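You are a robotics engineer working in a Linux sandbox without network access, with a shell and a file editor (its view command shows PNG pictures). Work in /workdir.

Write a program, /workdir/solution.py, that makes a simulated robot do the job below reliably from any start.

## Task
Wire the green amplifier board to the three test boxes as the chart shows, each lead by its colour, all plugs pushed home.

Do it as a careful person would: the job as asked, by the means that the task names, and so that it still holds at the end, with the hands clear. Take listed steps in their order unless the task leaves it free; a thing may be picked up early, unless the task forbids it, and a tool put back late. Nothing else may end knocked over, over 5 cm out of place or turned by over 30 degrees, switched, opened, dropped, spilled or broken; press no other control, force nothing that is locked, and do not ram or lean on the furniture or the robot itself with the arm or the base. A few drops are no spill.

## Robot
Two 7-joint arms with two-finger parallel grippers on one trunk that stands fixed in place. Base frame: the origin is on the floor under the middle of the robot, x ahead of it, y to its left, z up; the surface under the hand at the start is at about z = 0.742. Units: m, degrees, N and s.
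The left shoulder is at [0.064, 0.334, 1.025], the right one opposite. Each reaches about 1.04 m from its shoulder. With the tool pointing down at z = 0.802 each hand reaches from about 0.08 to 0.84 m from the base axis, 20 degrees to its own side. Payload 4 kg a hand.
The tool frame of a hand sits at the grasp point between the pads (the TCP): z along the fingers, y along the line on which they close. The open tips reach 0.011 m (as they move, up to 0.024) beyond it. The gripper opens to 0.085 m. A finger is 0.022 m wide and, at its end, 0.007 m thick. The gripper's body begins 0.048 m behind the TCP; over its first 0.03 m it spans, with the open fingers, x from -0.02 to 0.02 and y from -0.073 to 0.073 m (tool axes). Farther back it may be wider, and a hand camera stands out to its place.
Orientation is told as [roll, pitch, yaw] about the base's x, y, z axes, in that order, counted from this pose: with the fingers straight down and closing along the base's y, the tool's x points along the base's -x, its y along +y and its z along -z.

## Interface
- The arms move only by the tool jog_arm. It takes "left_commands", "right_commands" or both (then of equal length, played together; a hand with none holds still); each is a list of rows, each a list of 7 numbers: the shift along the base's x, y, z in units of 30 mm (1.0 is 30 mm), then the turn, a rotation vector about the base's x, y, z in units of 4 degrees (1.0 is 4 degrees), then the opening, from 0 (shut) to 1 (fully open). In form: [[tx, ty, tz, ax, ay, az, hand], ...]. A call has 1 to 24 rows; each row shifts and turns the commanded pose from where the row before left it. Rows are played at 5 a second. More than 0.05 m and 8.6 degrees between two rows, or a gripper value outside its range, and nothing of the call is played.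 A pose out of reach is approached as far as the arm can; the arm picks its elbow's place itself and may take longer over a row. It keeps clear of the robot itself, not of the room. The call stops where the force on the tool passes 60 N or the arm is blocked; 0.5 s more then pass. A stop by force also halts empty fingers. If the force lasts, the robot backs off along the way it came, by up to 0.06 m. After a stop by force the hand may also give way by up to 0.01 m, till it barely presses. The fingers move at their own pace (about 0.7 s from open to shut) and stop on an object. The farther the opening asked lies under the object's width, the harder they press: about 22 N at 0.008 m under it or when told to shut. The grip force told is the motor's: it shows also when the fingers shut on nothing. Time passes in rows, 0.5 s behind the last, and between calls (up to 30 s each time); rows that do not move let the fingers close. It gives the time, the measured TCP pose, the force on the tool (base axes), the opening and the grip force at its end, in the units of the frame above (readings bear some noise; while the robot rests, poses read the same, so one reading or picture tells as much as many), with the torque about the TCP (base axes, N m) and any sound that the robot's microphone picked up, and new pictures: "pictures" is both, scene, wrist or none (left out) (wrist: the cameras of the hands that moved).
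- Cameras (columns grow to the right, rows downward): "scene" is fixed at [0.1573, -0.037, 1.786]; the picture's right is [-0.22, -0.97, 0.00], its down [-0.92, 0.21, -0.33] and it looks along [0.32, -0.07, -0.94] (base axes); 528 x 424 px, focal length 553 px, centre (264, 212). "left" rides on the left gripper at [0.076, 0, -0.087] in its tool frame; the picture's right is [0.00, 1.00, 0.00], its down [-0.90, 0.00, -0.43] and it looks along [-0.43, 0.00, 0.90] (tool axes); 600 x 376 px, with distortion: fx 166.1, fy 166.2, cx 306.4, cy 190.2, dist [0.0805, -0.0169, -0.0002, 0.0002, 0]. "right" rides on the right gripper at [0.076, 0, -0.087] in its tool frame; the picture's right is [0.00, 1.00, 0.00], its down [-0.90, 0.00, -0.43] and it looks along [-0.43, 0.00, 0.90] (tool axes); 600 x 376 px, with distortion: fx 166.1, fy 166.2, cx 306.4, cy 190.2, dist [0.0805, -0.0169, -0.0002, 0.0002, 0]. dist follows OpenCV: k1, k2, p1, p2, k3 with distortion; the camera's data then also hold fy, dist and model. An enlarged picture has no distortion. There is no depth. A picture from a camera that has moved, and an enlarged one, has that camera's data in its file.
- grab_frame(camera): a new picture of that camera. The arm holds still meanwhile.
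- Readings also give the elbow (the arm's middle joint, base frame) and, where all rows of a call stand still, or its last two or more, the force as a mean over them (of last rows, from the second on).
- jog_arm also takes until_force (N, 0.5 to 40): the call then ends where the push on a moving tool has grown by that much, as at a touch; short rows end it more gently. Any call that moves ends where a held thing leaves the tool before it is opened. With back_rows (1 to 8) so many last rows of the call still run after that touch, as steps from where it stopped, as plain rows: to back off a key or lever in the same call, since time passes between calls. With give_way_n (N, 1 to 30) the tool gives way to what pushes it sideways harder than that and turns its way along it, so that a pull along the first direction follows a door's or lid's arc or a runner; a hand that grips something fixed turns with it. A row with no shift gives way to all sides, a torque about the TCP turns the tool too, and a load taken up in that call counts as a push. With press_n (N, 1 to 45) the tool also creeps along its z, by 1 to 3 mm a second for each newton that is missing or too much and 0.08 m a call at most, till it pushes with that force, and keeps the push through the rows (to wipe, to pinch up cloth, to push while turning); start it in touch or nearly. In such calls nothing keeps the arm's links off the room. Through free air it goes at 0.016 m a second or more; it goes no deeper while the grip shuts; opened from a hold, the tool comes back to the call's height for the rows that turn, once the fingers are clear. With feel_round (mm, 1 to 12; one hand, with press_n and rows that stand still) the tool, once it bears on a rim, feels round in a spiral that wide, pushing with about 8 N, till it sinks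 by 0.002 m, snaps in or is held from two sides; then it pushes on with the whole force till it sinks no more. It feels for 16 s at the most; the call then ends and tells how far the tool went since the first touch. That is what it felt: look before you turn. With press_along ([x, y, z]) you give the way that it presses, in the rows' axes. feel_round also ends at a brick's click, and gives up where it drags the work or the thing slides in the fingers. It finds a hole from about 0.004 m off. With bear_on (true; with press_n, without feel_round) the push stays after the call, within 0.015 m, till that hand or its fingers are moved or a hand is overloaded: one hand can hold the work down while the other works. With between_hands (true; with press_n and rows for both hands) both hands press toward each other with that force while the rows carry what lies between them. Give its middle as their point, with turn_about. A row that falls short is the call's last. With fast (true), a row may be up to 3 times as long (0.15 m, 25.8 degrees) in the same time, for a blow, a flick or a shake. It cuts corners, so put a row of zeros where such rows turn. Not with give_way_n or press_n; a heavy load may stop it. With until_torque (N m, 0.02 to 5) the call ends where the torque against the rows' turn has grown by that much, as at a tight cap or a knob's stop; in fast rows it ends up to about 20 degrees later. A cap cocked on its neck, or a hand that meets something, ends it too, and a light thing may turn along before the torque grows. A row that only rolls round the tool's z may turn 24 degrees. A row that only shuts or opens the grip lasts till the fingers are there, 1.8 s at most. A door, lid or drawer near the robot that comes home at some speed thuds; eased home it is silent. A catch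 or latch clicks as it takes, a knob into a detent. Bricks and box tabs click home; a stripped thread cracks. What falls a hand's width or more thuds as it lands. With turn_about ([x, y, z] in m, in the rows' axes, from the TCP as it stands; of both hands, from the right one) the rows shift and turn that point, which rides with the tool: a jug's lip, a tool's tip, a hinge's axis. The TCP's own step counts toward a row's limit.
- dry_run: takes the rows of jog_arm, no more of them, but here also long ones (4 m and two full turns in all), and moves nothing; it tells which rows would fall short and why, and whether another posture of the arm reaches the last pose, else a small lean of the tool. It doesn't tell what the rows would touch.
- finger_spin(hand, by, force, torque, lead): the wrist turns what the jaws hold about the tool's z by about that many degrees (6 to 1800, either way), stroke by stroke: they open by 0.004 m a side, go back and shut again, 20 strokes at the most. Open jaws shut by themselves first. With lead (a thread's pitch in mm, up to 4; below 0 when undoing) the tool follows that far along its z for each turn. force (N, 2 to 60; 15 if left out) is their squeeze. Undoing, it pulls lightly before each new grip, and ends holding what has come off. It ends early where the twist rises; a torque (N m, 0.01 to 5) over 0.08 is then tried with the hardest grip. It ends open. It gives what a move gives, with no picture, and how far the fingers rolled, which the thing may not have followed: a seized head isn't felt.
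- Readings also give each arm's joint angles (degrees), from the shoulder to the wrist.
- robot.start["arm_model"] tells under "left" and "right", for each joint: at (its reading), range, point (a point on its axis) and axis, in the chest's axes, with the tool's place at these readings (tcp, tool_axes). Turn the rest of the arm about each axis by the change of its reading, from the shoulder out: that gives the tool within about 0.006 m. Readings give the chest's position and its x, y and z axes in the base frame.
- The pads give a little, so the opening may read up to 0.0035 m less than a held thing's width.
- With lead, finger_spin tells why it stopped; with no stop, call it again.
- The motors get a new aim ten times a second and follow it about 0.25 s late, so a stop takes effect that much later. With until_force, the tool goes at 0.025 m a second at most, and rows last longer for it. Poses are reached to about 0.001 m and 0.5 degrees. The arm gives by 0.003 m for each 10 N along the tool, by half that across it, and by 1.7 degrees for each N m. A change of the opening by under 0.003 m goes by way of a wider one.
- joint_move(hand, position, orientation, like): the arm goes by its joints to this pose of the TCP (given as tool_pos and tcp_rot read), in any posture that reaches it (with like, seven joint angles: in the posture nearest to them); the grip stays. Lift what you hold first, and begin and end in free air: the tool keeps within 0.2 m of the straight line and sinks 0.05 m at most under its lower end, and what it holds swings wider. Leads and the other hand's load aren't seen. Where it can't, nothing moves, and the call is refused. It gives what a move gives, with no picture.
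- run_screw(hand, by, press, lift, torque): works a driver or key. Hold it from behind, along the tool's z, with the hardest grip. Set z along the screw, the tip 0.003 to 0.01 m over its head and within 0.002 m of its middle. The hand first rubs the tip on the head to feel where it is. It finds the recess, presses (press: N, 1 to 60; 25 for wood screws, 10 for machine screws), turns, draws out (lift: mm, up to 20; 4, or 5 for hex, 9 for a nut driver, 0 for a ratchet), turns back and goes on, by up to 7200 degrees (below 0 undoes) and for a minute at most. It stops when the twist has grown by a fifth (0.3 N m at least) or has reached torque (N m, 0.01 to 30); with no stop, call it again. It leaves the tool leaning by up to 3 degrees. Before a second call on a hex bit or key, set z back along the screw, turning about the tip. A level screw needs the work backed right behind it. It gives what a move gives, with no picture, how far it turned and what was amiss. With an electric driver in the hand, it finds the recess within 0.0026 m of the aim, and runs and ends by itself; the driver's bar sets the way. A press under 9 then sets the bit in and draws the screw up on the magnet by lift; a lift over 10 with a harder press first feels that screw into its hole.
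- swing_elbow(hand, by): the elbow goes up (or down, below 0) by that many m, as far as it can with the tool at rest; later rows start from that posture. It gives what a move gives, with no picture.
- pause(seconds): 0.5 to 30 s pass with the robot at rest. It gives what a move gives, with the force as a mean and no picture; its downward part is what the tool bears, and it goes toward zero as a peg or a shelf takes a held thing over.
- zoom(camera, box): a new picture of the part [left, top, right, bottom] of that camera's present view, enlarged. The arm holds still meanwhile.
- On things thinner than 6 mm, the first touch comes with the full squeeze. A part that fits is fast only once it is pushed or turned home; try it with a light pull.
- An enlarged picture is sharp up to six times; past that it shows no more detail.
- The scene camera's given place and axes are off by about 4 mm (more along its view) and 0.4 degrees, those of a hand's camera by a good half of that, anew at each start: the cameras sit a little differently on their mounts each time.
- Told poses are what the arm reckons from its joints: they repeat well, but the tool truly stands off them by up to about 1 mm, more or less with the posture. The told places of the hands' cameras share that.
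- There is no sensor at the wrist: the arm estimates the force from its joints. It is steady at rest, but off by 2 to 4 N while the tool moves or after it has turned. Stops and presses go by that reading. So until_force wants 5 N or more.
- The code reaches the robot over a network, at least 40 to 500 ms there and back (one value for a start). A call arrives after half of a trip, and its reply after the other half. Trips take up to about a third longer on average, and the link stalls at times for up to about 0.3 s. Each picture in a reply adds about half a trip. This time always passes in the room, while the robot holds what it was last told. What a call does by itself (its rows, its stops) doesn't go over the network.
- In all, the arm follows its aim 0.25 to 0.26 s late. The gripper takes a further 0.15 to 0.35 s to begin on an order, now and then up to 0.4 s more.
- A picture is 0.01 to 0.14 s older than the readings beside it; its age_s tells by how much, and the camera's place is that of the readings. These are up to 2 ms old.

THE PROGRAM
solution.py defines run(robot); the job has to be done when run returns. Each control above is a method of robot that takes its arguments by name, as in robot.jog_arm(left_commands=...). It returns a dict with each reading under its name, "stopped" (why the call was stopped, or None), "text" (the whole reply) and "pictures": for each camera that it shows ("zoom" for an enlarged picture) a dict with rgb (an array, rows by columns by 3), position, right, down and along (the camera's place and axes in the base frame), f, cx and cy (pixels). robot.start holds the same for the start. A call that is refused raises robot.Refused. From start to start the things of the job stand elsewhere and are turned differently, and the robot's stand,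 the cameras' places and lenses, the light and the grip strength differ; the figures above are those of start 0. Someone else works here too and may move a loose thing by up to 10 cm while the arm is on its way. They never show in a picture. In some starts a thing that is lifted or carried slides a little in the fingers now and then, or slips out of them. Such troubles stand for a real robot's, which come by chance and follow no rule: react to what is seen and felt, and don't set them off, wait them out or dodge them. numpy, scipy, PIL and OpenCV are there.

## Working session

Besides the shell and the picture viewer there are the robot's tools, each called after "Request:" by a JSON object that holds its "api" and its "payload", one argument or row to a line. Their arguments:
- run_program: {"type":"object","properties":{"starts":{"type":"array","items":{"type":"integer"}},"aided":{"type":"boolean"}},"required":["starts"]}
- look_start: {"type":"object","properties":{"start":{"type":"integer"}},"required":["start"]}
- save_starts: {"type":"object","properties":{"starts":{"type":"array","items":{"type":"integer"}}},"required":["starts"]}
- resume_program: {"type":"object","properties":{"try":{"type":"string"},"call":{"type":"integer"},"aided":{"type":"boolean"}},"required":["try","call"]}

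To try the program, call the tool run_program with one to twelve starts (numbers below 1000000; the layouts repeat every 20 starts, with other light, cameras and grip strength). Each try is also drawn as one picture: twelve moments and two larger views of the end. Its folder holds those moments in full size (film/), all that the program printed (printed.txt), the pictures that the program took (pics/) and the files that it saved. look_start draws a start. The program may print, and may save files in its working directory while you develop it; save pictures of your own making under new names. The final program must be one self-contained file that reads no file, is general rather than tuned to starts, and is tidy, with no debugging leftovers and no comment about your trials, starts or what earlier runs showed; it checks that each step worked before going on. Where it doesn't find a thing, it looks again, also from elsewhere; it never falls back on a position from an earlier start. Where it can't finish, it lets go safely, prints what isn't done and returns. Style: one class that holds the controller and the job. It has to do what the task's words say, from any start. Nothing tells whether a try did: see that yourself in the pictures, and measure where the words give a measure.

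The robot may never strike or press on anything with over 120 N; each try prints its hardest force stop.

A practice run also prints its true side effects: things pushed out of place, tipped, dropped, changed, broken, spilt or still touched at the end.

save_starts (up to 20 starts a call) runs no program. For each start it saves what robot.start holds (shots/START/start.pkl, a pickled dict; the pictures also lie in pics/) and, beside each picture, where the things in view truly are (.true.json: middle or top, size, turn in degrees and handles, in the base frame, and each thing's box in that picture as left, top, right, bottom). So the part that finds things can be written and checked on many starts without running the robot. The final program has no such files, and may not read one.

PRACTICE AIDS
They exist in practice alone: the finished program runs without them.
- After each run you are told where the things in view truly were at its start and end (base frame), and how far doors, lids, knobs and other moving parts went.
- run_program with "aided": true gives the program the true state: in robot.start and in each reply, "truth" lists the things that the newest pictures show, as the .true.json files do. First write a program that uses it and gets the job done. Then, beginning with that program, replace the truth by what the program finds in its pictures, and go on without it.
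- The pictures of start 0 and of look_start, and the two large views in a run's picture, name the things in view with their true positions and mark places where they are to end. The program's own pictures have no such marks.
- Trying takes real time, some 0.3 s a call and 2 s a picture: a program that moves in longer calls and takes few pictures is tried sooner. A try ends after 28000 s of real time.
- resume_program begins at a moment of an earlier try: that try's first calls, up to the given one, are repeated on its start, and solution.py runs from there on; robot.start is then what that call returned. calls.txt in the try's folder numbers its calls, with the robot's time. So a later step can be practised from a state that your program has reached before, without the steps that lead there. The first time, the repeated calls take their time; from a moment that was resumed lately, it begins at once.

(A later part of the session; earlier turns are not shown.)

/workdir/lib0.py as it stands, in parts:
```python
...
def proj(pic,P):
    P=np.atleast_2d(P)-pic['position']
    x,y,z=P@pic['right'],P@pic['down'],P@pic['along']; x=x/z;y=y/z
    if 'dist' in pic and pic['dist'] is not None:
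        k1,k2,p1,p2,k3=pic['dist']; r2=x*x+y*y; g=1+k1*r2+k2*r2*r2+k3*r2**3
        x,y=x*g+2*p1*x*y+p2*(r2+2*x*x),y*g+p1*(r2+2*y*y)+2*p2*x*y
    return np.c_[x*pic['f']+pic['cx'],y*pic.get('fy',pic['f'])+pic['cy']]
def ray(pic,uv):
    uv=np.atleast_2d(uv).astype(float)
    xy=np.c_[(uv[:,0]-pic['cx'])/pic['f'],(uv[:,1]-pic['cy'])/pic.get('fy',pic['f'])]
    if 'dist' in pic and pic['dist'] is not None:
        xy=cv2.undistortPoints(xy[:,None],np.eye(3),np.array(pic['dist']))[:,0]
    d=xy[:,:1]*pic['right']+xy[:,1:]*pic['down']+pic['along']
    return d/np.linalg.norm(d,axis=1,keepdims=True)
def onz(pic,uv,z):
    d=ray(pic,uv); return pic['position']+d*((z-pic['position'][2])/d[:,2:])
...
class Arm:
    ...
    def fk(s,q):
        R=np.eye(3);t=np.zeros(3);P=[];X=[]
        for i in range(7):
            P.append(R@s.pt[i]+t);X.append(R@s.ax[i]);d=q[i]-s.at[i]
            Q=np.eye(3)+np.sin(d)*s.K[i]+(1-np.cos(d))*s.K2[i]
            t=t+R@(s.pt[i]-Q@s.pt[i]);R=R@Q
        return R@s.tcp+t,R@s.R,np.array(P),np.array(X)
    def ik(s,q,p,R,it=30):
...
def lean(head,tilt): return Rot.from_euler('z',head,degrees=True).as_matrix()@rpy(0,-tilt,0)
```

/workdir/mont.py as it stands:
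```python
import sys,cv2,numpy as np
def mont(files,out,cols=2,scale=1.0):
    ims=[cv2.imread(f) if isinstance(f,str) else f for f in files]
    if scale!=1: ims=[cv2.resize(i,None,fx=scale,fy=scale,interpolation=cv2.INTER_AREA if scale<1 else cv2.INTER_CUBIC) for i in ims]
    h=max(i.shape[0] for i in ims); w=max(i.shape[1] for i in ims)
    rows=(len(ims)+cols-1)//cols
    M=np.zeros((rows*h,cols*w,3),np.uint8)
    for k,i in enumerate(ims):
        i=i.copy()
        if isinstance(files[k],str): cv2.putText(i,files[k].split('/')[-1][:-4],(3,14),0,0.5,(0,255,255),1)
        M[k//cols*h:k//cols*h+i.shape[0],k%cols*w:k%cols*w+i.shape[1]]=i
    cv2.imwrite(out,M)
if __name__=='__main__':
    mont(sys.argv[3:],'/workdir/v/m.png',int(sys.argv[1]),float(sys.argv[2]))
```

View /workdir/v/m.png

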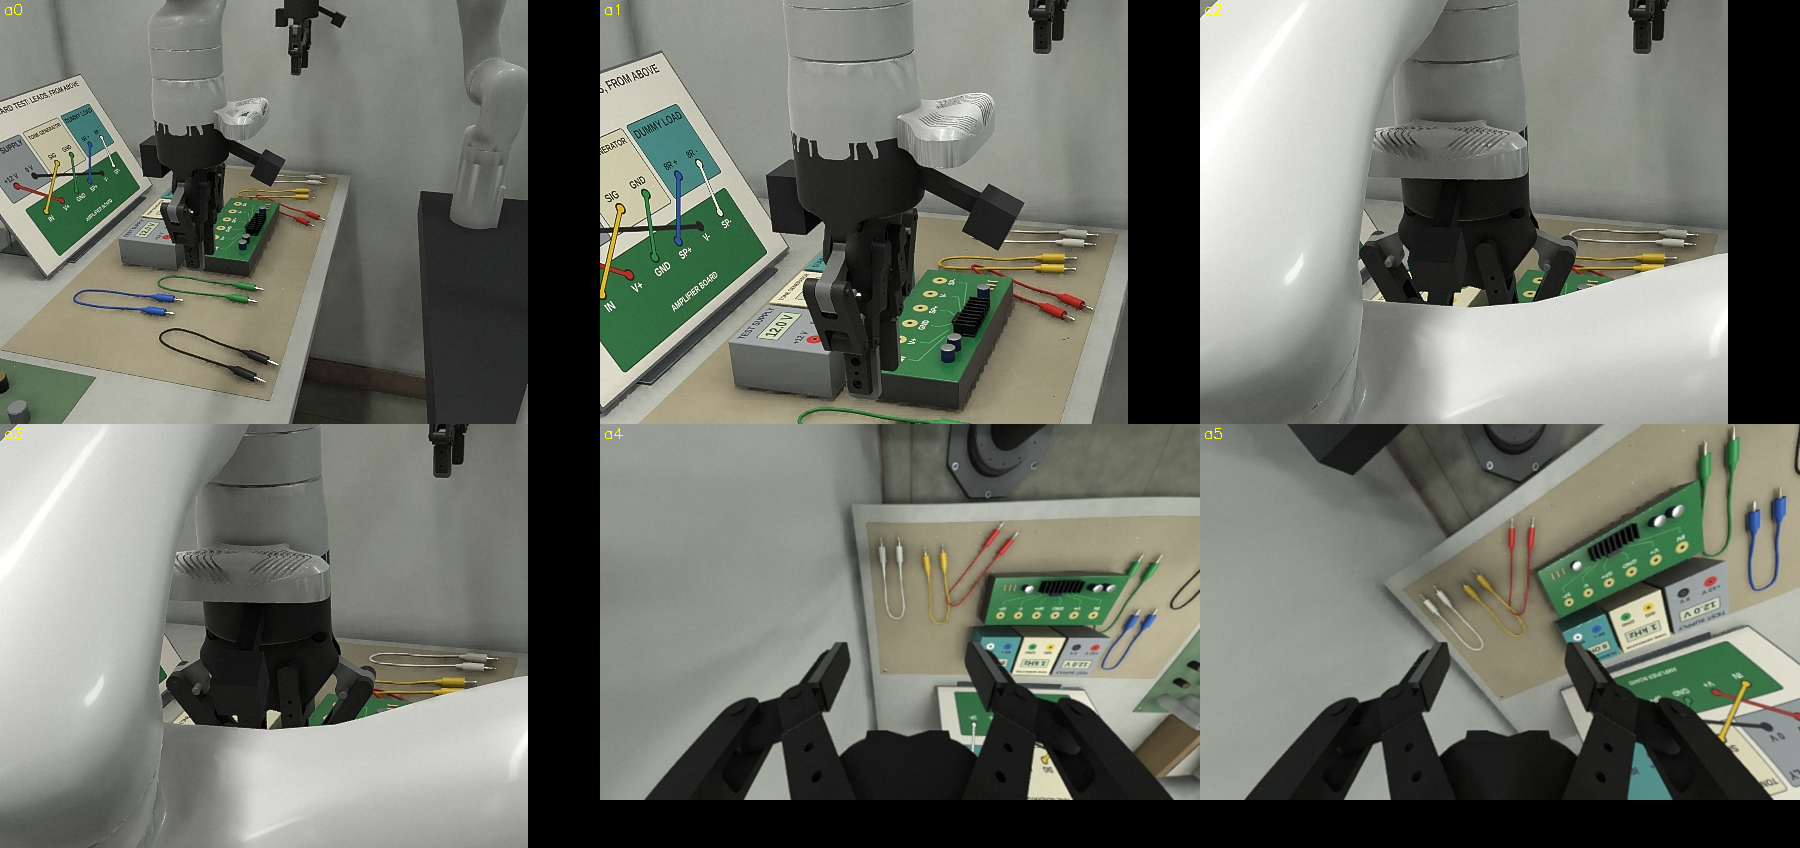

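```bash
cd /workdir; cat > t3.py <<'EOF'
from lib0 import *
np.set_printoptions(precision=3,suppress=True,linewidth=170)
p=pickle.load(open('runs/005_start4/a4.pkl','rb'))
print('wall',onz(p,[(252,84),(278,306)],0.742),'front',onz(p,[(400,78),(590,73)],0.742),'mat',onz(p,[(266,98),(278,250)],0.742),'board',onz(p,[(400,191),(494,191)],0.777),'white',onz(p,[(282,130),(300,130)],0.748))
print('chart',onz(p,[(337,262),(505,264)],0.75))
p=pickle.load(open('runs/003_start0/a3.pkl','rb'));p2=pickle.load(open('runs/003_start0/a0.pkl','rb'))
d=pickle.load(open('shots/0/start.pkl','rb'));sc=d['pictures']['scene']
def tri(obs):
    A=np.zeros((3,3));b=np.zeros(3)
    for p,uv in obs:
        d=ray(p,uv)[0];M=np.eye(3)-np.outer(d,d);A+=M;b+=M@p['position']
    return np.linalg.solve(A,b)
print('chart bl',tri([(p,(380,182)),(sc,(166,144))]),'br',tri([(p,(217,182)),(sc,(361,104))]))
for nm,a,b in[('IN',(345,218),(199,97)),('SP-',(250,218),(319,73)),('12V',(354,243),(181,69)),('8R+',(262,243),(303,45))]: print(nm,tri([(p,a),(sc,b)]))
print('chart top dirs',ray(p,[(220,302),(383,302)]),p['position'])
def family(A,p,R,side):
    sg=1 if side=='left' else -1
    w=p-R[:,2]*0.31-A.pt[1]; az=np.arctan2(w[1],w[0])
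    q=np.array([-az*sg,0.4,0,1.6,0,1.0,0]); 
    p0,Ra,_,_=A.fk(q); 
    q[6]=sg*Rot.from_matrix(Ra.T@R).as_rotvec()[2]*-1
    best=None
    for j7 in (0,1.5,-1.5,3):
        q[6]=j7; qq,e=A.ik(q,p,R,60)
        if e<1e-4 and qq[5]>0 and qq[3]>0 and (best is None or abs(qq[2])<abs(best[2])): best=qq
    if best is None: return []
    out=[best]
    for s in(1,-1):
        q=best.copy(); last=None
        for i in range(14):
            p0,Ra,P,X=A.fk(q);J=np.vstack([np.cross(X,p0-P).T,X.T]);n=np.linalg.svd(J)[2][-1]
            if last is None: n*=s*np.sign(n[2]) 
            elif n@last<0: n=-n
            last=n;q,e=A.ik(q+0.2*n,p,R); out.append(q) if s>0 else out.insert(0,q)
    return out
for h,hd,p in[('right',55,[0.45,-0.26,0.82]),('right',55,[0.68,-0.2,0.84]),('right',55,[0.68,0.0,0.84]),('right',55,[0.45,-0.11,0.82]),('right',55,[0.48,-0.05,0.92]),('right',55,[0.48,-0.05,1.15]),('left',0,[0.45,-0.26,0.82]),('left',0,[0.68,-0.2,0.84]),('left',0,[0.45,-0.05,0.82]),('left',0,[0.6,0.15,0.86]),('left',0,[0.48,-0.05,0.92]),('left',0,[0.48,-0.05,1.15])]:
    A=Arm(d,h);print(h,hd,p)
    for q in family(A,np.array(p),lean(hd,35),h)[2::6]:
        print('    ',np.round((np.degrees(q)+180)%360-180),A.fk(q)[2][3])
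EOF
python3 t3.py
```

```text
wall [[ 0.343 -0.527  0.742]
 [ 1.019 -0.526  0.742]] front [[ 0.336 -0.253  0.742]
 [ 0.336  0.075  0.742]] mat [[ 0.365 -0.503  0.742]
 [ 0.76  -0.509  0.742]] board [[ 0.549 -0.216  0.777]
 [ 0.549 -0.024  0.777]] white [[ 0.422 -0.476  0.748]
 [ 0.421 -0.438  0.748]]
chart [[ 0.8   -0.332  0.75 ]
 [ 0.791  0.137  0.75 ]]
chart bl [0.711 0.046 0.739] br [ 0.709 -0.378  0.741]
IN [ 0.755 -0.044  0.822]
SP- [ 0.752 -0.291  0.824]
12V [ 0.788 -0.021  0.878]
8R+ [ 0.787 -0.262  0.879]
chart top dirs [[ 0.921 -0.385  0.052]
 [ 0.935  0.349  0.056]] [ 0.338 -0.15   0.975]
right 55 [0.45, -0.26, 0.82]
     [-62.  81. -91. 133. -86. -51. -20.] [ 0.245 -0.701  1.097]
     [-53.  48. -55. 133. -89.  -5. -21.] [ 0.24  -0.58   1.311]
     [-25.  34. -14. 134. -90.  25. -23.] [ 0.267 -0.434  1.376]
     [ 12.  36.  36. 135. -91.  53. -24.] [ 0.309 -0.286  1.362]
     [ 34.  61.  79. 136. -92.  93. -26.] [ 0.372 -0.131  1.225]
right 55 [0.68, -0.2, 0.84]
     [ -31.   59.  -54.   89.   33.   28. -148.] [ 0.365 -0.52   1.245]
     [ -19.   50.  -30.   90.  -16.   25. -109.] [ 0.36  -0.441  1.299]
     [  1.  45.   5.  91. -58.  38. -78.] [ 0.36 -0.33  1.32]
     [ 27.  55.  51.  92. -87.  67. -67.] [ 0.372 -0.181  1.265]
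     [  37.   80.   92.   92. -114.  103.  -74.] [ 0.398 -0.087  1.088]
right 55 [0.68, 0.0, 0.84]
     [ -8.  63. -57.  82.  59.  31. 175.] [ 0.429 -0.392  1.218]
     [   2.   53.  -31.   82.   10.   20. -150.] [ 0.395 -0.322  1.279]
     [  16.   49.   -7.   83.  -39.   24. -111.] [ 0.367 -0.25   1.302]
     [ 38.  52.  33.  84. -78.  44. -90.] [ 0.327 -0.13   1.282]
     [  55.   72.   78.   85. -106.   77.  -91.] [ 0.301 -0.009  1.151]
right 55 [0.45, -0.11, 0.82]
     [-20.  44. -48. 133. 151.  16.  74.] [ 0.329 -0.434  1.332]
     [  -9.   38.  -32.  134. -164.   14.   26.] [ 0.309 -0.377  1.361]
     [  11.   33.   -5.  134. -126.   24.  -16.] [ 0.284 -0.293  1.379]
     [  44.   38.   41.  136. -109.   48.  -37.] [ 0.252 -0.152  1.354]
     [  64.   64.   83.  136. -105.   88.  -51.] [0.236 0.009 1.202]
right 55 [0.48, -0.05, 0.92]
     [ -10.   27.  -43.  119.   13.    9. -162.] [ 0.246 -0.369  1.4  ]
     [   1.   24.  -29.  120.  -35.   10. -116.] [ 0.227 -0.334  1.411]
     [ 28.  21.   7. 121. -70.  22. -85.] [ 0.194 -0.264  1.419]
     [ 64.  29.  57. 122. -83.  44. -75.] [ 0.157 -0.148  1.392]
     [ 76.  58.  97. 122. -94.  86. -76.] [0.158 0.019 1.239]
right 55 [0.48, -0.05, 1.15]
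     [ -38.   24.  -89.   91.   22.   53. -175.] [ 0.185 -0.443  1.411]
     [ -19.    8.  -48.   92.  -12.   52. -147.] [ 0.11  -0.355  1.442]
     [  25.    4.    3.   93.  -23.   54. -139.] [ 0.093 -0.32   1.444]
     [  71.    5.   54.   94.  -29.   57. -133.] [ 0.082 -0.292  1.443]
     [  93.   22.   98.   95.  -54.   73. -113.] [ 0.065 -0.166  1.413]
left 0 [0.45, -0.26, 0.82]
     [ 45.  89. -95.  61. 125. 103.  79.] [0.364 0.039 1.042]
     [ 51.  69. -50.  62.  86.  77.  72.] [0.314 0.033 1.181]
     [68. 59. -4. 63. 47. 55. 83.] [ 0.2   -0.003  1.24 ]
     [ 86.  62.  36.  64.   2.  46. 108.] [ 0.095 -0.043  1.216]
     [ 97.  75.  73.  65. -45.  55. 135.] [ 0.022 -0.077  1.125]
left 0 [0.68, -0.2, 0.84]
     [ 35.  85. -88.  37. 119.  83. 106.] [0.409 0.099 1.07 ]
     [ 40.  73. -41.  38.  74.  66. 105.] [0.372 0.08  1.154]
     [ 51.  68.   5.  39.  28.  53. 117.] [0.307 0.029 1.184]
     [ 63.  72.  47.  40. -21.  52. 136.] [ 0.25  -0.023  1.153]
     [ 68.  83.  90.  41. -69.  65. 149.] [ 0.225 -0.055  1.07 ]
left 0 [0.45, -0.05, 0.82]
     [ 19.  77. -83. 107. 108. 100.  55.] [0.449 0.205 1.124]
     [ 34.  50. -42. 107.  89.  60.  50.] [0.329 0.16  1.3  ]
     [ 64.  41.   4. 109.  68.  30.  59.] [0.187 0.086 1.344]
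     [ 84.  45.  35. 109.  26.  15.  94.] [0.099 0.034 1.322]
     [ 93.  50.  50. 110. -22.  15. 139.] [0.053 0.005 1.292]
left 0 [0.6, 0.15, 0.86]
     [-17.  73. -87. 112. 110.  84.  83.] [0.438 0.461 1.156]
     [ -5.  43. -47. 112.  96.  43.  73.] [0.344 0.361 1.333]
     [ 28.  33.   2. 113.  84.  14.  74.] [0.267 0.226 1.376]
     [ 43.  35.  24. 114.  42.   3. 112.] [0.241 0.17  1.369]
     [ 45.  35.  27. 114.  -7.   2. 160.] [0.236 0.16  1.367]
left 0 [0.48, -0.05, 0.92]
     [ 16.  72. -95.  99. 104. 106.  68.] [0.446 0.229 1.158]
     [ 24.  44. -55. 100.  80.  67.  68.] [0.326 0.221 1.332]
     [ 52.  32.  -7. 101.  55.  42.  81.] [0.199 0.16  1.384]
     [ 80.  34.  34. 102.  20.  29. 109.] [0.108 0.097 1.372]
     [ 96.  44.  62. 102. -24.  30. 149.] [0.04  0.035 1.325]
left 0 [0.48, -0.05, 1.15]
     [ 18.  47. -96.  73.  86. 108.  92.] [0.354 0.247 1.314]
     [ 27.  26. -50.  73.  54.  81. 103.] [0.224 0.254 1.405]
     [ 59.  19.   2.  74.  30.  69. 117.] [0.135 0.216 1.423]
     [ 91.  24.  54.  76.   5.  63. 134.] [0.065 0.156 1.408]
     [102.  42.  96.  76. -33.  71. 162.] [0.012 0.045 1.331]
```

```bash
cd /workdir; cat > t4.py <<'EOF'
from lib0 import *
from mont import mont
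def topview(pic,c,half,res,z):
    xs=c[0]+np.arange(half[0],-half[0],-res); ys=c[1]+np.arange(half[1],-half[1],-res)
    X,Y=np.meshgrid(xs,ys,indexing='ij'); P=np.c_[X.ravel(),Y.ravel(),np.full(X.size,z)]
    uv=proj(pic,P).astype(np.float32).reshape(*X.shape,2)
    return cv2.remap(pic['rgb'],uv[...,0],uv[...,1],cv2.INTER_CUBIC),xs,ys
ims=[]
for s in range(20):
    d=pickle.load(open(f'shots/{s}/start.pkl','rb'))
    for h in('left','right'):
        im,xs,ys=topview(d['pictures'][h],(0.55,-0.08),(0.3,0.5),0.003,0.777); ims.append(im[...,::-1])
mont(ims,'v/m.png',6)
EOF
python3 t4.py
```

```text
(no output)
```

View /workdir/v/m.png

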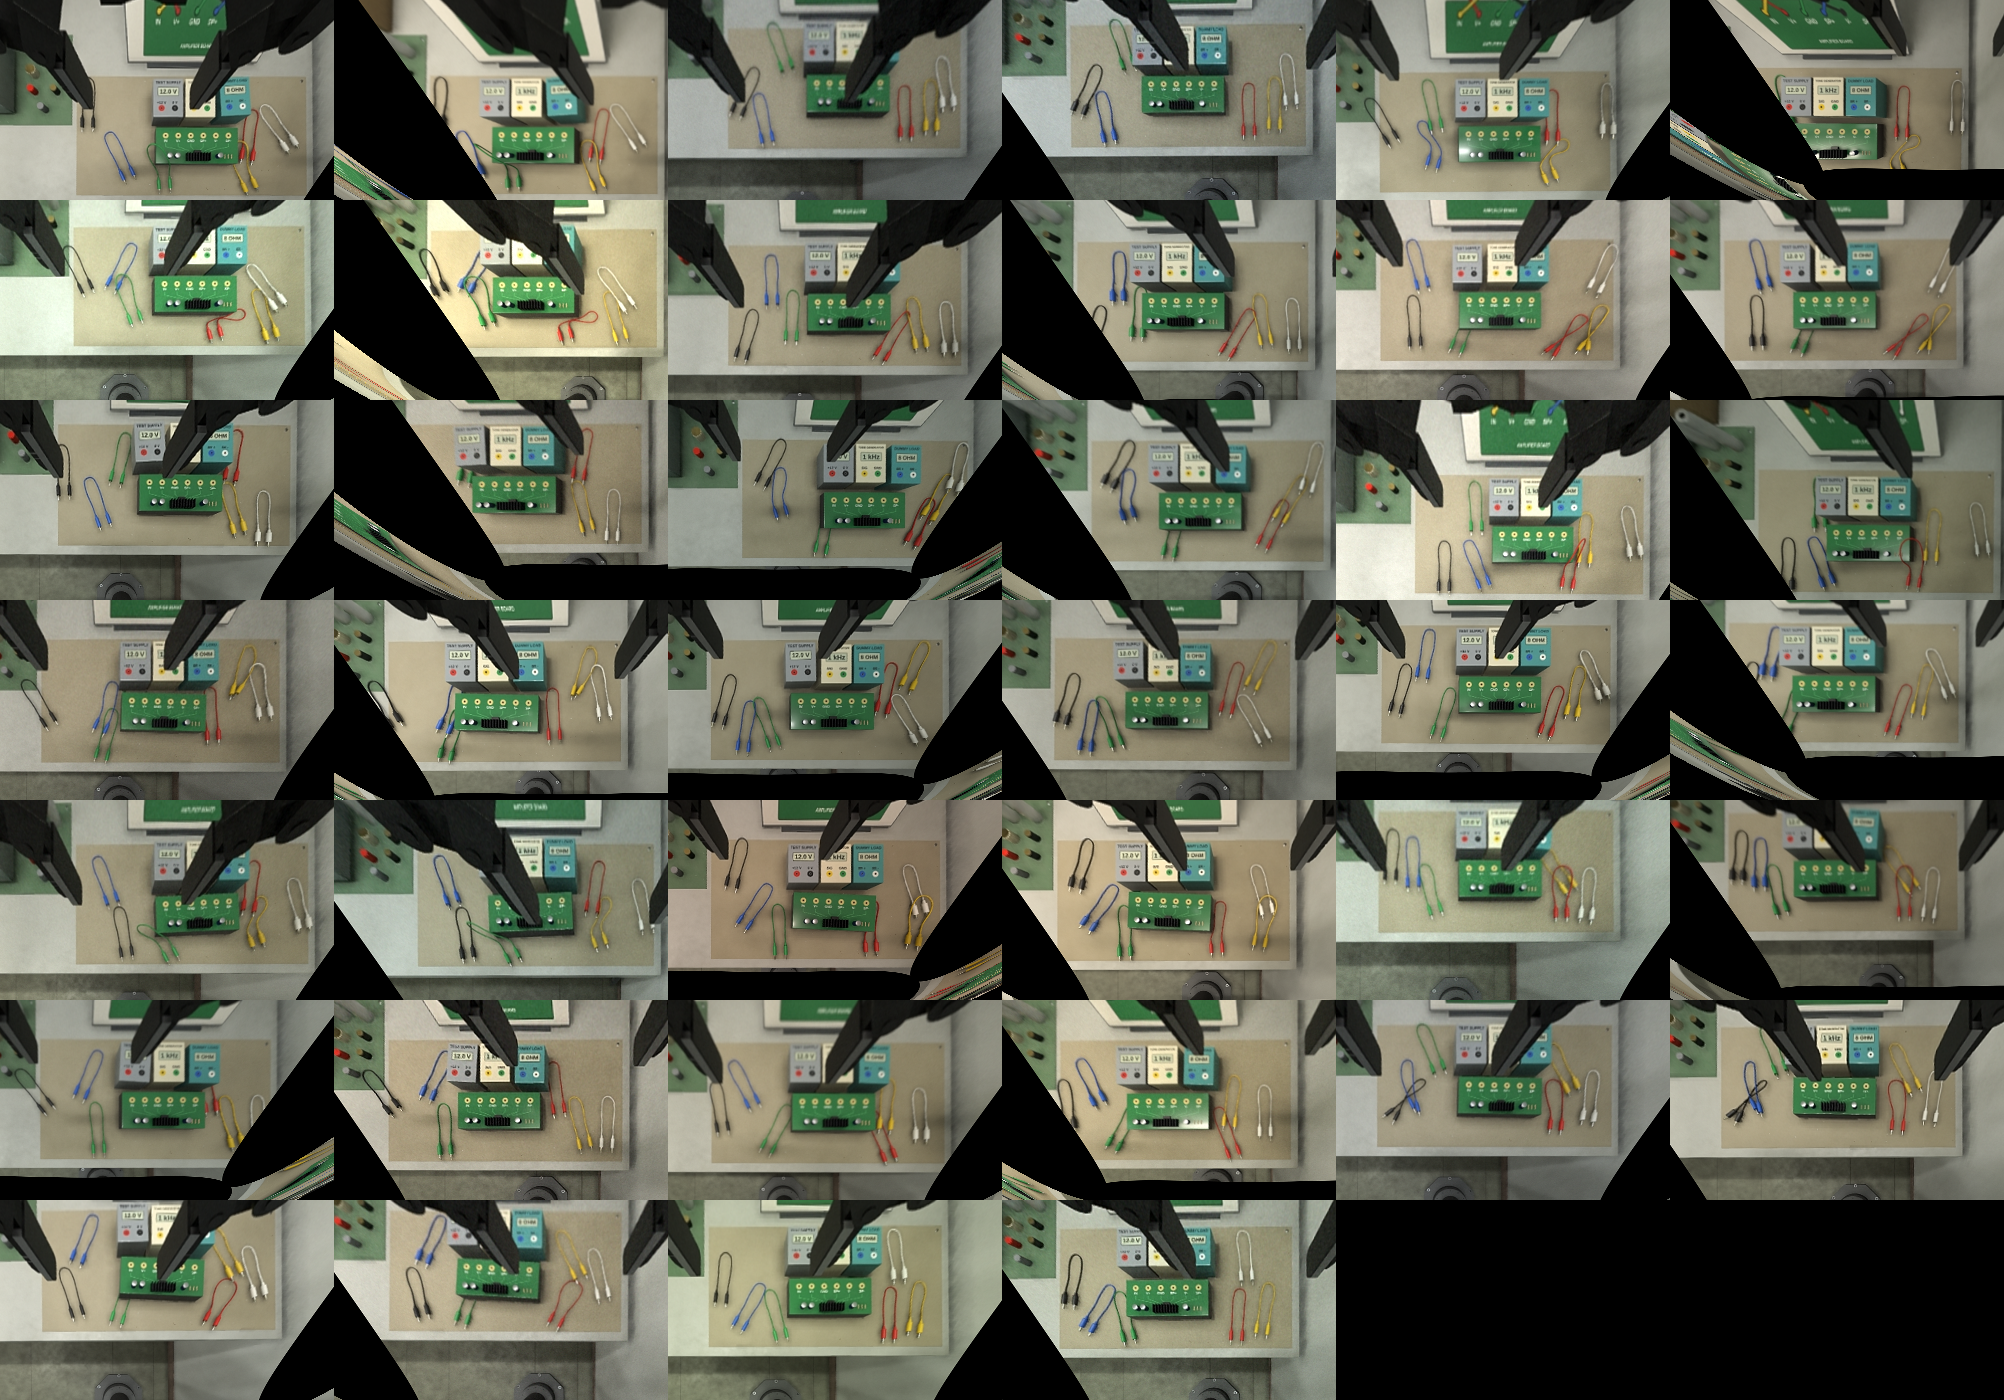

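```bash
cd /workdir; mkdir -p src; cat > src/10_head.py <<'EOF'
import cv2
import numpy as np
from scipy.optimize import least_squares, linear_sum_assignment
from scipy.spatial.transform import Rotation

HANDS = ("left", "right")
OTHER = {"left": "right", "right": "left"}
UP = np.array([0.0, 0.0, 1.0])
FINGERS_DOWN = np.diag([-1.0, 1.0, -1.0])

# Sizes of the things, m.
TABLE_Z = 0.742
BOARD_HEIGHT, BOX_HEIGHT = 0.035, 0.055
PITCH = 0.0375
PIN, BODY, TAIL = 0.017, 0.030, 0.010
PIN_RADIUS, BODY_RADIUS, CABLE_RADIUS = 0.002, 0.006, 0.0018

# How the hands lean while they hold a plug upright, degrees.
LEAN = 35.0
HEADING = {"left": 0.0, "right": 55.0}


class Wiring:
    def __init__(self, robot):
        self.robot = robot
        self.state = dict(robot.start)
        self.opening = {hand: min(1.0, self.gap(hand) / 0.085) for hand in HANDS}
        self.chain = {hand: self.read_chain(hand) for hand in HANDS}
        self.wall_y = -0.47
        self.table_z = TABLE_Z
        self.sockets = {}
        self.station = None

EOF
cat > src/20_motion.py <<'EOF'
    # ------------------------------------------------------------------ readings

    def pose(self, hand):
        turn = Rotation.from_euler("xyz", self.state[hand + "_tcp_rot"], degrees=True)
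        return np.array(self.state[hand + "_tool_pos"]), turn.as_matrix() @ FINGERS_DOWN

    def joints(self, hand):
        return np.radians(self.state[hand + "_joint angles"])

    def gap(self, hand):
        return self.state[hand + "_finger_gap"]

    def force(self, hand):
        return np.array(self.state[hand + "_contact_force"])

    def call(self, control, **arguments):
        reply = getattr(self.robot, control)(**arguments)
        self.state.update(reply)
        return reply

    # ------------------------------------------------------------------ arm model

    @staticmethod
    def attitude(heading, lean=0.0):
        """Tool axes with the fingers leaning toward `heading` and the camera on the near, lower side."""
        return Rotation.from_euler("yz", [-lean, heading], degrees=True).as_matrix() @ FINGERS_DOWN

    def read_chain(self, hand):
        model = self.state["arm_model"][hand]
        axes, origin = np.array(self.state["chest axes"]).T, np.array(self.state["chest position"])
        joint_axes = np.array(model["axis"]) @ axes.T
        joint_axes /= np.linalg.norm(joint_axes, axis=1, keepdims=True)
        cross = np.array([np.cross(np.eye(3), axis) for axis in joint_axes])
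        return dict(at=np.radians(model["at"]), range=np.radians(model["range"]), axes=joint_axes,
                    cross=cross, cross2=cross @ cross, points=np.array(model["point"]) @ axes.T + origin,
                    tcp=axes @ model["tcp"] + origin,
                    tool=Rotation.from_matrix(axes @ np.array(model["tool_axes"]).T).as_matrix())

    def forward(self, hand, q):
        """Tool position, tool axes, joint points and Jacobian at the joint angles q."""
        chain = self.chain[hand]
        change = (q - chain["at"])[:, None, None]
        turns = np.eye(3) + np.sin(change) * chain["cross"] + (1 - np.cos(change)) * chain["cross2"]
        turn, shift = np.eye(3), np.zeros(3)
        points, axes = np.empty((7, 3)), np.empty((7, 3))
        for i in range(7):
            points[i], axes[i] = turn @ chain["points"][i] + shift, turn @ chain["axes"][i]
            turn = turn @ turns[i]
            shift = points[i] - turn @ chain["points"][i]
        tcp = turn @ chain["tcp"] + shift
        return tcp, turn @ chain["tool"], points, np.vstack([np.cross(axes, tcp - points).T, axes.T])

    def inverse(self, hand, q, position, axes, steps=25):
        """The joint angles for a pose that lie nearest to q, or None."""
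        q = np.array(q, float)
        for _ in range(steps):
            tcp, tool, _, jacobian = self.forward(hand, q)
            error = np.r_[position - tcp, cv2.Rodrigues(axes @ tool.T)[0].ravel()]
            if np.abs(error).max() < 2e-4:
                return q
            step = jacobian.T @ np.linalg.solve(jacobian @ jacobian.T + 2e-5 * np.eye(6), error)
            q += step * min(1.0, 0.3 / np.abs(step).max())
        return None

    def spheres(self, hand, q):
        """Centres and radii of spheres that cover the arm."""
        tcp, tool, points, _ = self.forward(hand, q)
        links = np.vstack([np.linspace(points[1], points[3], 7), np.linspace(points[3], points[5], 6)[1:]])
        parts = np.array([[0, 0, -0.25, 0.048], [0, 0, -0.19, 0.048], [0, 0, -0.14, 0.048],
                          [-0.005, 0, -0.085, 0.048], [0.076, 0, -0.09, 0.025],
                          [0.06, 0.03, -0.14, 0.025], [0.06, -0.03, -0.14, 0.025],
                          [0, 0.035, -0.045, 0.03], [0, -0.035, -0.045, 0.03], [0, 0, 0, 0.022]])
        return (np.vstack([links, tcp + parts[:, :3] @ tool.T]),
                np.r_[np.full(len(links), 0.055), parts[:, 3]])

    def clearance(self, hand, q, other_q=None):
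        """Least distance of the arm from the side wall, the chart and the other arm."""
        centres, radii = self.spheres(hand, q)
        others, other_radii = self.spheres(OTHER[hand], self.joints(OTHER[hand]) if other_q is None else other_q)
        apart = np.linalg.norm(centres[:, None] - others, axis=2) - radii[:, None] - other_radii
        room = min((centres[:, 1] - radii).min() - self.wall_y, apart.min() - 0.015)
        if self.station is not None:
            local = self.to_station(centres)
            front = (0.25 - local[:, 0]) * 0.88 + (centres[:, 2] - self.table_z) * 0.47
            outside = np.maximum.reduce([front, np.abs(local[:, 1]) - 0.23, centres[:, 2] - self.table_z - 0.29])
            room = min(room, (outside - radii).min())
        return room

    def slack(self, hand, q):
        """Least distance of a joint from its limits, radians."""
        limits = self.chain[hand]["range"]
        return min((q - limits[:, 0]).min(), (limits[:, 1] - q).min())

    def discomfort(self, hand, q):
        """Low for a posture with the elbow up, the wrist bent, and room all round."""
        limits = self.chain[hand]["range"]
        near_limit = np.maximum(0, 0.5 - np.minimum(q - limits[:, 0], limits[:, 1] - q)[[0, 2, 4, 5, 6]])
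        return (8 * (near_limit ** 2).sum() + 0.3 * q[2] ** 2 + 2 * max(0, 0.75 - q[5]) ** 2
                + 600 * max(0, 0.06 - self.clearance(hand, q)) ** 2)

    def postures(self, hand, position, axes):
        """The postures that reach a pose within the joints' limits, the most comfortable first."""
        wrist = position - 0.31 * axes[:, 2] - self.chain[hand]["points"][1]
        azimuth = np.arctan2(wrist[1], wrist[0]) * np.sign(self.chain[hand]["axes"][0, 2])
        seeds = [np.array([azimuth, 0.6, 0, 1.5, 0, 0.9, roll]) for roll in (0, 1.6, -1.6, 3.1)]
        seed = min(seeds, key=lambda q: -np.trace(self.forward(hand, q)[1].T @ axes))
        first = self.inverse(hand, seed, position, axes, 80)
        if first is None:
            return []
        family = [first]
        for sign in (1, -1):
            q, way = first, sign * np.eye(7)[2]
            for _ in range(18):
                null = np.linalg.svd(self.forward(hand, q)[3])[2][-1]
                way = null * np.sign(null @ way)
                q = self.inverse(hand, q + 0.22 * way, position, axes)
                if q is None:
                    break
                family.append(q)
        family += [q * [1, 1, 1, 1, 1, -1, 1] + [0, 0, 0, 0, np.pi, 0, np.pi] for q in family if q[5] < 0]
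        family = [(q + np.pi) % (2 * np.pi) - np.pi for q in family]
        family = [q for q in family if self.slack(hand, q) > 0.08]
        return sorted(family, key=lambda q: self.discomfort(hand, q))

    @staticmethod
    def between(start, end, count):
        """`count` evenly spaced poses after `start`, up to `end`."""
        turn = Rotation.from_matrix(end[1] @ start[1].T).as_rotvec()
        return [(start[0] + t * (end[0] - start[0]), Rotation.from_rotvec(t * turn).as_matrix() @ start[1])
                for t in np.arange(1, count + 1) / count]

    @staticmethod
    def rows_needed(start, end, step):
        angle = Rotation.from_matrix(end[1] @ start[1].T).magnitude()
        return int(max(1, np.ceil(np.linalg.norm(end[0] - start[0]) / step), np.ceil(angle / np.radians(7))))

    def follow(self, hand, q, end):
        """The posture in which a straight move from q to the pose `end` arrives, or None if it is unsafe."""
        start = self.forward(hand, q)[:2]
        least = min(0.005, self.clearance(hand, q) - 0.002)
        tightest = min(0.04, self.slack(hand, q) - 0.01)
        for position, axes in self.between(start, end, self.rows_needed(start, end, 0.03)):
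            q = self.inverse(hand, q, position, axes)
            if q is None or self.slack(hand, q) < tightest or self.clearance(hand, q) < least:
                return None
        return q

    def sweep_is_clear(self, hand, q, lowest):
        """Whether the arm can go by its joints from where it is to q, with the tool above `lowest`."""
        start = self.joints(hand)
        least = min(0.005, self.clearance(hand, start) - 0.002)
        return all(self.clearance(hand, on_way) >= least and self.forward(hand, on_way)[0][2] > lowest
                   for on_way in np.linspace(start, q, 16))

    # ------------------------------------------------------------------ moves

    def jog(self, goals, step=0.035, rest=0, **options):
        """Move one or both hands straight to their goals, {hand: (position, axes)}. Returns why it stopped."""
        starts = {hand: self.pose(hand) for hand in goals}
        count = max(self.rows_needed(starts[hand], goals[hand], step) for hand in goals)
        rows = {}
        for hand, (position, axes) in goals.items():
            turn = Rotation.from_matrix(axes @ starts[hand][1].T).as_rotvec(degrees=True)
            row = np.r_[(position - starts[hand][0]) / 0.03, turn / 4] / count
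            rows[hand] = [[*row.tolist(), self.opening[hand]]] * count + [[0] * 6 + [self.opening[hand]]] * rest
        for first in range(0, count + rest, 24):
            commands = {hand + "_commands": rows[hand][first:first + 24] for hand in goals}
            stopped = self.call("jog_arm", **commands, **options)["stopped"]
            if stopped:
                return stopped
        return None

    def shift(self, hand, by, **options):
        position, axes = self.pose(hand)
        return self.jog({hand: (position + by, axes)}, **options)

    def settle(self, hand, position, axes):
        """Take out what is left of the pose error."""
        for _ in range(2):
            if np.linalg.norm(self.pose(hand)[0] - position) > 0.0005:
                self.jog({hand: (position, axes)})

    def swing(self, hand, position, axes, q):
        """Go by the joints to a pose, into the posture q."""
        orientation = Rotation.from_matrix(axes @ FINGERS_DOWN).as_euler("xyz", degrees=True)
        try:
            reply = self.call("joint_move", hand=hand, position=position.tolist(),
                              orientation=orientation.tolist(), like=np.degrees(q).tolist())
        except self.robot.Refused:
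            return False
        return not reply["stopped"]

    def travel(self, hand, position, axes, lowest=None, step=0.035):
        """Bring a hand through free air to a pose and into a good posture. Returns whether it is there."""
        position = np.array(position, float)
        if lowest is None:
            lowest = min(position[2], self.pose(hand)[0][2]) - 0.04
        straight = self.follow(hand, self.joints(hand), (position, axes))
        worst = np.inf if straight is None else self.discomfort(hand, straight)
        if worst > 0.6:
            for q in self.postures(hand, position, axes)[:12]:
                if self.discomfort(hand, q) > worst - 0.3:
                    break
                if self.sweep_is_clear(hand, q, lowest) and self.swing(hand, position, axes, q):
                    return True
        if straight is None or self.jog({hand: (position, axes)}, step):
            return False
        return np.linalg.norm(self.pose(hand)[0] - position) < 0.01

    def grip(self, hand, width):
        """Open or shut the fingers toward `width`; returns the gap they reach."""
        self.opening[hand] = float(np.clip(width / 0.085, 0, 1))
        self.call("jog_arm", **{hand + "_commands": [[0] * 6 + [self.opening[hand]]]})
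        return self.gap(hand)

EOF
cat > src/30_camera.py <<'EOF'
    # ------------------------------------------------------------------ cameras

    @staticmethod
    def project(picture, points):
        """Pixels of base-frame points."""
        offset = np.asarray(points) - picture["position"]
        depth = np.maximum(offset @ picture["along"], 1e-3)
        x, y = offset @ picture["right"] / depth, offset @ picture["down"] / depth
        if picture.get("dist") is not None:
            square = np.minimum(x * x + y * y, 4.0)
            scale = 1 + picture["dist"][0] * square + picture["dist"][1] * square ** 2
            x, y = x * scale, y * scale
        return np.stack([x * picture["f"] + picture["cx"], y * picture["f"] + picture["cy"]], axis=-1)

    def sample(self, picture, points, image=None):
        """What the picture shows at base-frame points (rows x columns x 3), and where it shows anything."""
        pixels = self.project(picture, points).astype(np.float32)
        height, width = picture["rgb"].shape[:2]
        inside = ((pixels >= 0) & (pixels <= (width - 1, height - 1))).all(axis=-1)
        image = picture["rgb"].astype(np.float32) if image is None else image
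        return cv2.remap(image, pixels[..., 0], pixels[..., 1], cv2.INTER_LINEAR, None, cv2.BORDER_REPLICATE), inside

    def camera(self, hand):
        """The hand camera's data at the hand's present pose."""
        first = self.robot.start["pictures"][hand]
        turn = Rotation.from_euler("xyz", self.robot.start[hand + "_tcp_rot"], degrees=True)
        position, axes = self.pose(hand)
        turn = axes @ (turn.as_matrix() @ FINGERS_DOWN).T
        view = dict(first, position=position + turn @ (first["position"] - self.robot.start[hand + "_tool_pos"]))
        view.update({name: turn @ first[name] for name in ("right", "down", "along")})
        return view

    def look(self, hand, centre, reach):
        """An enlarged picture of the space within `reach` (m, along x, y, z) of the centre."""
        corners = centre + np.array(np.meshgrid(*[[-1, 1]] * 3)).reshape(3, -1).T * reach
        view = self.camera(hand)
        pixels = self.project(view, corners)
        size = np.array(view["rgb"].shape[1::-1])
        low, high = np.clip(pixels.min(axis=0), 0, size), np.clip(pixels.max(axis=0), 0, size)
        half = size * np.clip(((high - low) / size).max(), 1 / 6, 0.75) / 2
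        middle = np.clip((low + high) / 2, half, size - half)
        box = [int(round(value)) for value in (*(middle - half), *(middle + half))]
        return self.call("zoom", camera=hand, box=box)["pictures"]["zoom"]

    @staticmethod
    def grid(centre, half_x, half_y, cell):
        """Points of a level plane round the centre; rows run along x, columns along y."""
        xs = np.arange(-round(half_x / cell), round(half_x / cell) + 1) * cell
        ys = np.arange(-round(half_y / cell), round(half_y / cell) + 1) * cell
        x, y = np.meshgrid(xs, ys, indexing="ij")
        return np.asarray(centre) + np.stack([x, y, 0 * x], axis=-1)

    def to_station(self, points):
        """Base-frame points as (beyond the board's row of sockets, left of its middle)."""
        origin, axes = self.station
        return (np.asarray(points) - origin) @ axes[:, :2]

    def from_station(self, beyond, left, z):
        origin, axes = self.station
        return np.r_[(origin + axes @ [beyond, left, 0])[:2], z]

EOF
cat > src/40_survey.py <<'EOF'
    # ------------------------------------------------------------------ finding the sockets

    def find_board(self, picture):
        """Look for a row of six gold rings on green; returns (score, middle of the row, its turn)."""
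        cell = 0.002
        points = self.grid((0.52, -0.08, self.table_z + BOARD_HEIGHT), 0.25, 0.36, cell)
        top, inside = self.sample(picture, points)
        red, green = np.log(top[..., 0] + 8), np.log(top[..., 1] + 8)
        disc = cv2.getStructuringElement(cv2.MORPH_ELLIPSE, (7, 7)).astype(np.float32)
        around = cv2.getStructuringElement(cv2.MORPH_ELLIPSE, (17, 17)).astype(np.float32)
        around[2:15, 2:15] *= 1 - cv2.getStructuringElement(cv2.MORPH_ELLIPSE, (13, 13))
        brighter = cv2.filter2D(red, -1, disc / disc.sum()) - cv2.filter2D(red, -1, around / around.sum())
        greener = cv2.filter2D(green - red, -1, around / around.sum())
        ring = np.clip(np.minimum(brighter, greener), 0, 0.6) * inside
        best = (0.0, None, 0.0)
        for turn in np.radians(np.arange(-20, 20.1, 1.0)):
            way = np.array([np.cos(turn), -np.sin(turn)]) * PITCH / cell
            row = sum(cv2.warpAffine(ring, np.c_[np.eye(2), (i - 2.5) * way], ring.shape[::-1]) for i in range(6)) / 6
            peak = np.unravel_index(row.argmax(), row.shape)
            if row[peak] > best[0]:
                best = (row[peak], points[peak], turn)
        return best

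    def ring_scores(self, picture, centre, reach, cell):
        """How well each point of a level patch fits the middle of a socket's ring and hole."""
        margin = round(0.011 / cell)
        points = self.grid(centre, reach[0] + margin * cell, reach[1] + margin * cell, cell)
        top, inside = self.sample(picture, points)
        top = cv2.GaussianBlur(np.sqrt(top), (0, 0), 0.0003 / cell)
        gx, gy = cv2.Sobel(top, cv2.CV_32F, 0, 1), cv2.Sobel(top, cv2.CV_32F, 1, 0)
        along, across = (gx * gx - gy * gy).sum(axis=2), 2 * (gx * gy).sum(axis=2)
        strength = (gx * gx + gy * gy).sum(axis=2) + (0.002 * 8 / 0.0003 * cell * 2) ** 2 * 150
        x, y = self.grid((0, 0, 0), margin * cell, margin * cell, cell).transpose(2, 0, 1)[:2]
        radius, angle = np.hypot(x, y), np.arctan2(y, x)
        ring = 0.0085 if centre[2] < self.table_z + (BOARD_HEIGHT + BOX_HEIGHT) / 2 else 0.0080
        outer, inner = np.exp(-((radius - ring) / 0.0007) ** 2), np.exp(-((radius - 0.0025) / 0.0007) ** 2)
        weight = 0.6 * outer / outer.sum() + 0.4 * inner / inner.sum()
        score = (cv2.filter2D(along / strength * inside, -1, weight * np.cos(2 * angle))
                 + cv2.filter2D(across / strength * inside, -1, weight * np.sin(2 * angle)))
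        return score[margin:-margin, margin:-margin], points[margin:-margin, margin:-margin]

    def find_ring(self, picture, centre, reach):
        """The middle of the socket within `reach` of the centre, at the centre's height, and its score."""
        score, points = self.ring_scores(picture, centre, (reach, reach), 0.0003)
        peak = np.maximum(score - 0.9 * score.max(), 0)
        if not peak.any():
            return centre, 0.0
        return (points * peak[..., None]).sum(axis=(0, 1)) / peak.sum(), float(score.max())

EOF
cat > build.py <<'EOF'
import glob,sys
src=''.join(open(f).read() for f in sorted(glob.glob('/workdir/src/*.py')))
open('/workdir/main.py','w').write(src)
EOF
python3 build.py
cat > dev.py <<'EOF'
import sys,pickle,time,os; sys.path.insert(0,'/workdir')
from main import *
np.set_printoptions(precision=4,suppress=True,linewidth=170)
class Dev(Wiring):
    verbose=True
    def __init__(s,robot): super().__init__(robot); s.n=0; s.tag=''; s.ncall=0
    def call(s,control,**a):
        try: r=super().call(control,**a)
        except s.robot.Refused as e:
            print('REFUSED',control,e); raise
        s.ncall+=1
        if control in('zoom','grab_frame'):
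            for k,p in r['pictures'].items():
                p=dict(p); p['state']={k:v for k,v in s.state.items() if k not in('pictures','arm_model','text')}; p['cam']=a['camera']
                s.n+=1; name=f'p{s.n:03d}_{s.tag}'; p['call']=s.ncall
                pickle.dump(p,open(name+'.pkl','wb')); cv2.imwrite(name+'.png',p['rgb'][...,::-1])
                if s.verbose: print(f'  [{s.ncall}] pic',name,a['camera'])
        elif s.verbose or r['stopped']:
            hs=[h for h in HANDS if h+'_commands' in a or a.get('hand')==h]
            for h in hs: print(f'  [{s.ncall}] t{r["clock"]}',control,h[0],r[h+'_tool_pos'],r[h+'_tcp_rot'],'F',r[h+'_contact_force'],'gap',r[h+'_finger_gap'],'q',[round(x) for x in r[h+'_joint angles']],'STOP '+r['stopped'] if r['stopped'] else '')
        return r
    def truth(s,name): return [t for t in s.state.get('truth',[]) if t['name']==name]
    def scene(s,c=None,rad=0.15,tag='scene'):
        s.tag=tag
        if c is None: return s.call('grab_frame',camera='scene')
        sc=s.robot.start['pictures']['scene']; u=s.project(sc,c); h=rad*sc['f']/np.linalg.norm(c-sc['position'])
        return s.call('zoom',camera='scene',box=[int(max(0,u[0]-h*1.25)),int(max(0,u[1]-h)),int(min(528,u[0]+h*1.25)),int(min(424,u[1]+h))])
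class Fake:
    class Refused(Exception): pass
    def __init__(s,n): s.start=pickle.load(open(f'/workdir/shots/{n}/start.pkl','rb'))
def L(f): return pickle.load(open(f,'rb'))
EOF
cat > t5.py <<'EOF'
from dev import *
for s in range(20):
    w=Wiring(Fake(s)); t=time.time()
    print(s,[(round(float(a),2),b,round(np.degrees(c))) for a,b,c in [w.find_board(w.robot.start['pictures'][h]) for h in HANDS]],round(time.time()-t,2))
w=Wiring(Fake(0)); p=L('runs/003_start0/a1.pkl')
for c in [(0.447,-0.2636,0.778),(0.447,-0.0766,0.778),(0.5216,-0.2886,0.797),(0.5209,-0.2522,0.797),(0.5165,-0.189,0.797),(0.5165,-0.1516,0.797),(0.5165,-0.098,0.797),(0.5165,-0.061,0.797)]:
    print(w.find_ring(p,np.array(c)+[0.002,0.003,0],0.008))
t=time.time();ps=w.postures('right',np.array([0.45,-0.2,0.85]),w.attitude(55,35));print(time.time()-t,np.degrees(ps[:4]))
EOF
python3 t5.py
```

```text
0 [(0.6, array([ 0.446, -0.17 ,  0.777]), 0), (0.56, array([ 0.448, -0.176,  0.777]), 0)] 0.34
1 [(0.38, array([ 0.604, -0.118,  0.777]), 0), (0.6, array([ 0.602, -0.12 ,  0.777]), 0)] 0.33
2 [(0.53, array([ 0.452, -0.07 ,  0.777]), 0), (0.37, array([ 0.458, -0.076,  0.777]), 0)] 0.33
3 [(0.6, array([ 0.602, -0.168,  0.777]), -1), (0.48, array([ 0.598, -0.174,  0.777]), 0)] 0.33
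4 [(0.47, array([ 0.546, -0.124,  0.777]), 0), (0.6, array([ 0.55 , -0.122,  0.777]), 0)] 0.33
5 [(0.53, array([ 0.552, -0.072,  0.777]), 0), (0.52, array([ 0.554, -0.072,  0.777]), 0)] 0.33
6 [(0.6, array([ 0.606, -0.124,  0.777]), 0), (0.55, array([ 0.6  , -0.118,  0.777]), 0)] 0.33
7 [(0.6, array([ 0.552, -0.172,  0.777]), -1), (0.59, array([ 0.55 , -0.172,  0.777]), 0)] 0.33
8 [(0.59, array([ 0.45 , -0.17 ,  0.777]), 0), (0.56, array([ 0.454, -0.172,  0.777]), 0)] 0.33
9 [(0.57, array([ 0.548, -0.072,  0.777]), -2), (0.59, array([ 0.546, -0.068,  0.777]), -1)] 0.34
10 [(0.59, array([ 0.55 , -0.072,  0.777]), 0), (0.54, array([ 0.554, -0.072,  0.777]), 0)] 0.33
11 [(0.6, array([ 0.6  , -0.072,  0.777]), 0), (0.58, array([ 0.602, -0.07 ,  0.777]), 0)] 0.25
12 [(0.5, array([ 0.544, -0.17 ,  0.777]), 3), (0.31, array([ 0.464, -0.168,  0.777]), 1)] 0.24
13 [(0.51, array([ 0.548, -0.08 ,  0.777]), -2), (0.53, array([ 0.55 , -0.082,  0.777]), -2)] 0.23
14 [(0.48, array([ 0.648, -0.074,  0.777]), 0), (0.45, array([ 0.64 , -0.072,  0.777]), -6)] 0.23
15 [(0.59, array([ 0.552, -0.07 ,  0.777]), 0), (0.56, array([ 0.552, -0.074,  0.777]), 0)] 0.22
16 [(0.55, array([ 0.548, -0.078,  0.777]), 0), (0.5, array([ 0.55 , -0.074,  0.777]), 0)] 0.24
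17 [(0.58, array([ 0.598, -0.072,  0.777]), -1), (0.55, array([ 0.596, -0.072,  0.777]), 0)] 0.23
18 [(0.39, array([ 0.646, -0.066,  0.777]), -8), (0.39, array([ 0.648, -0.07 ,  0.777]), -3)] 0.23
19 [(0.6, array([ 0.596, -0.066,  0.777]), 0), (0.6, array([ 0.59 , -0.074,  0.777]), 0)] 0.24
(array([ 0.4473, -0.264 ,  0.778 ]), 0.9819772243499756)
(array([ 0.4476, -0.0766,  0.778 ]), 0.9261228442192078)
(array([ 0.5226, -0.2897,  0.797 ]), 0.9616338610649109)
(array([ 0.5205, -0.2522,  0.797 ]), 0.9608567953109741)
(array([ 0.5168, -0.1892,  0.797 ]), 0.9711389541625977)
(array([ 0.5168, -0.1516,  0.797 ]), 0.9816958904266357)
(array([ 0.5169, -0.0984,  0.797 ]), 0.9105303883552551)
(array([ 0.517 , -0.0607,  0.797 ]), 0.9851306080818176)
0.033530473709106445 [[-23.1067  29.4893 -26.035  134.0705 -93.4731  16.4151 -32.0423]
 [-23.1067  29.4893 -26.035  134.0705  86.5269 -16.4151 147.9577]
 [-29.4793  31.6968 -34.8797 133.8571 -94.6519  11.2922 -30.3276]
 [-29.4793  31.6968 -34.8797 133.8571  85.3481 -11.2922 149.6724]]
```

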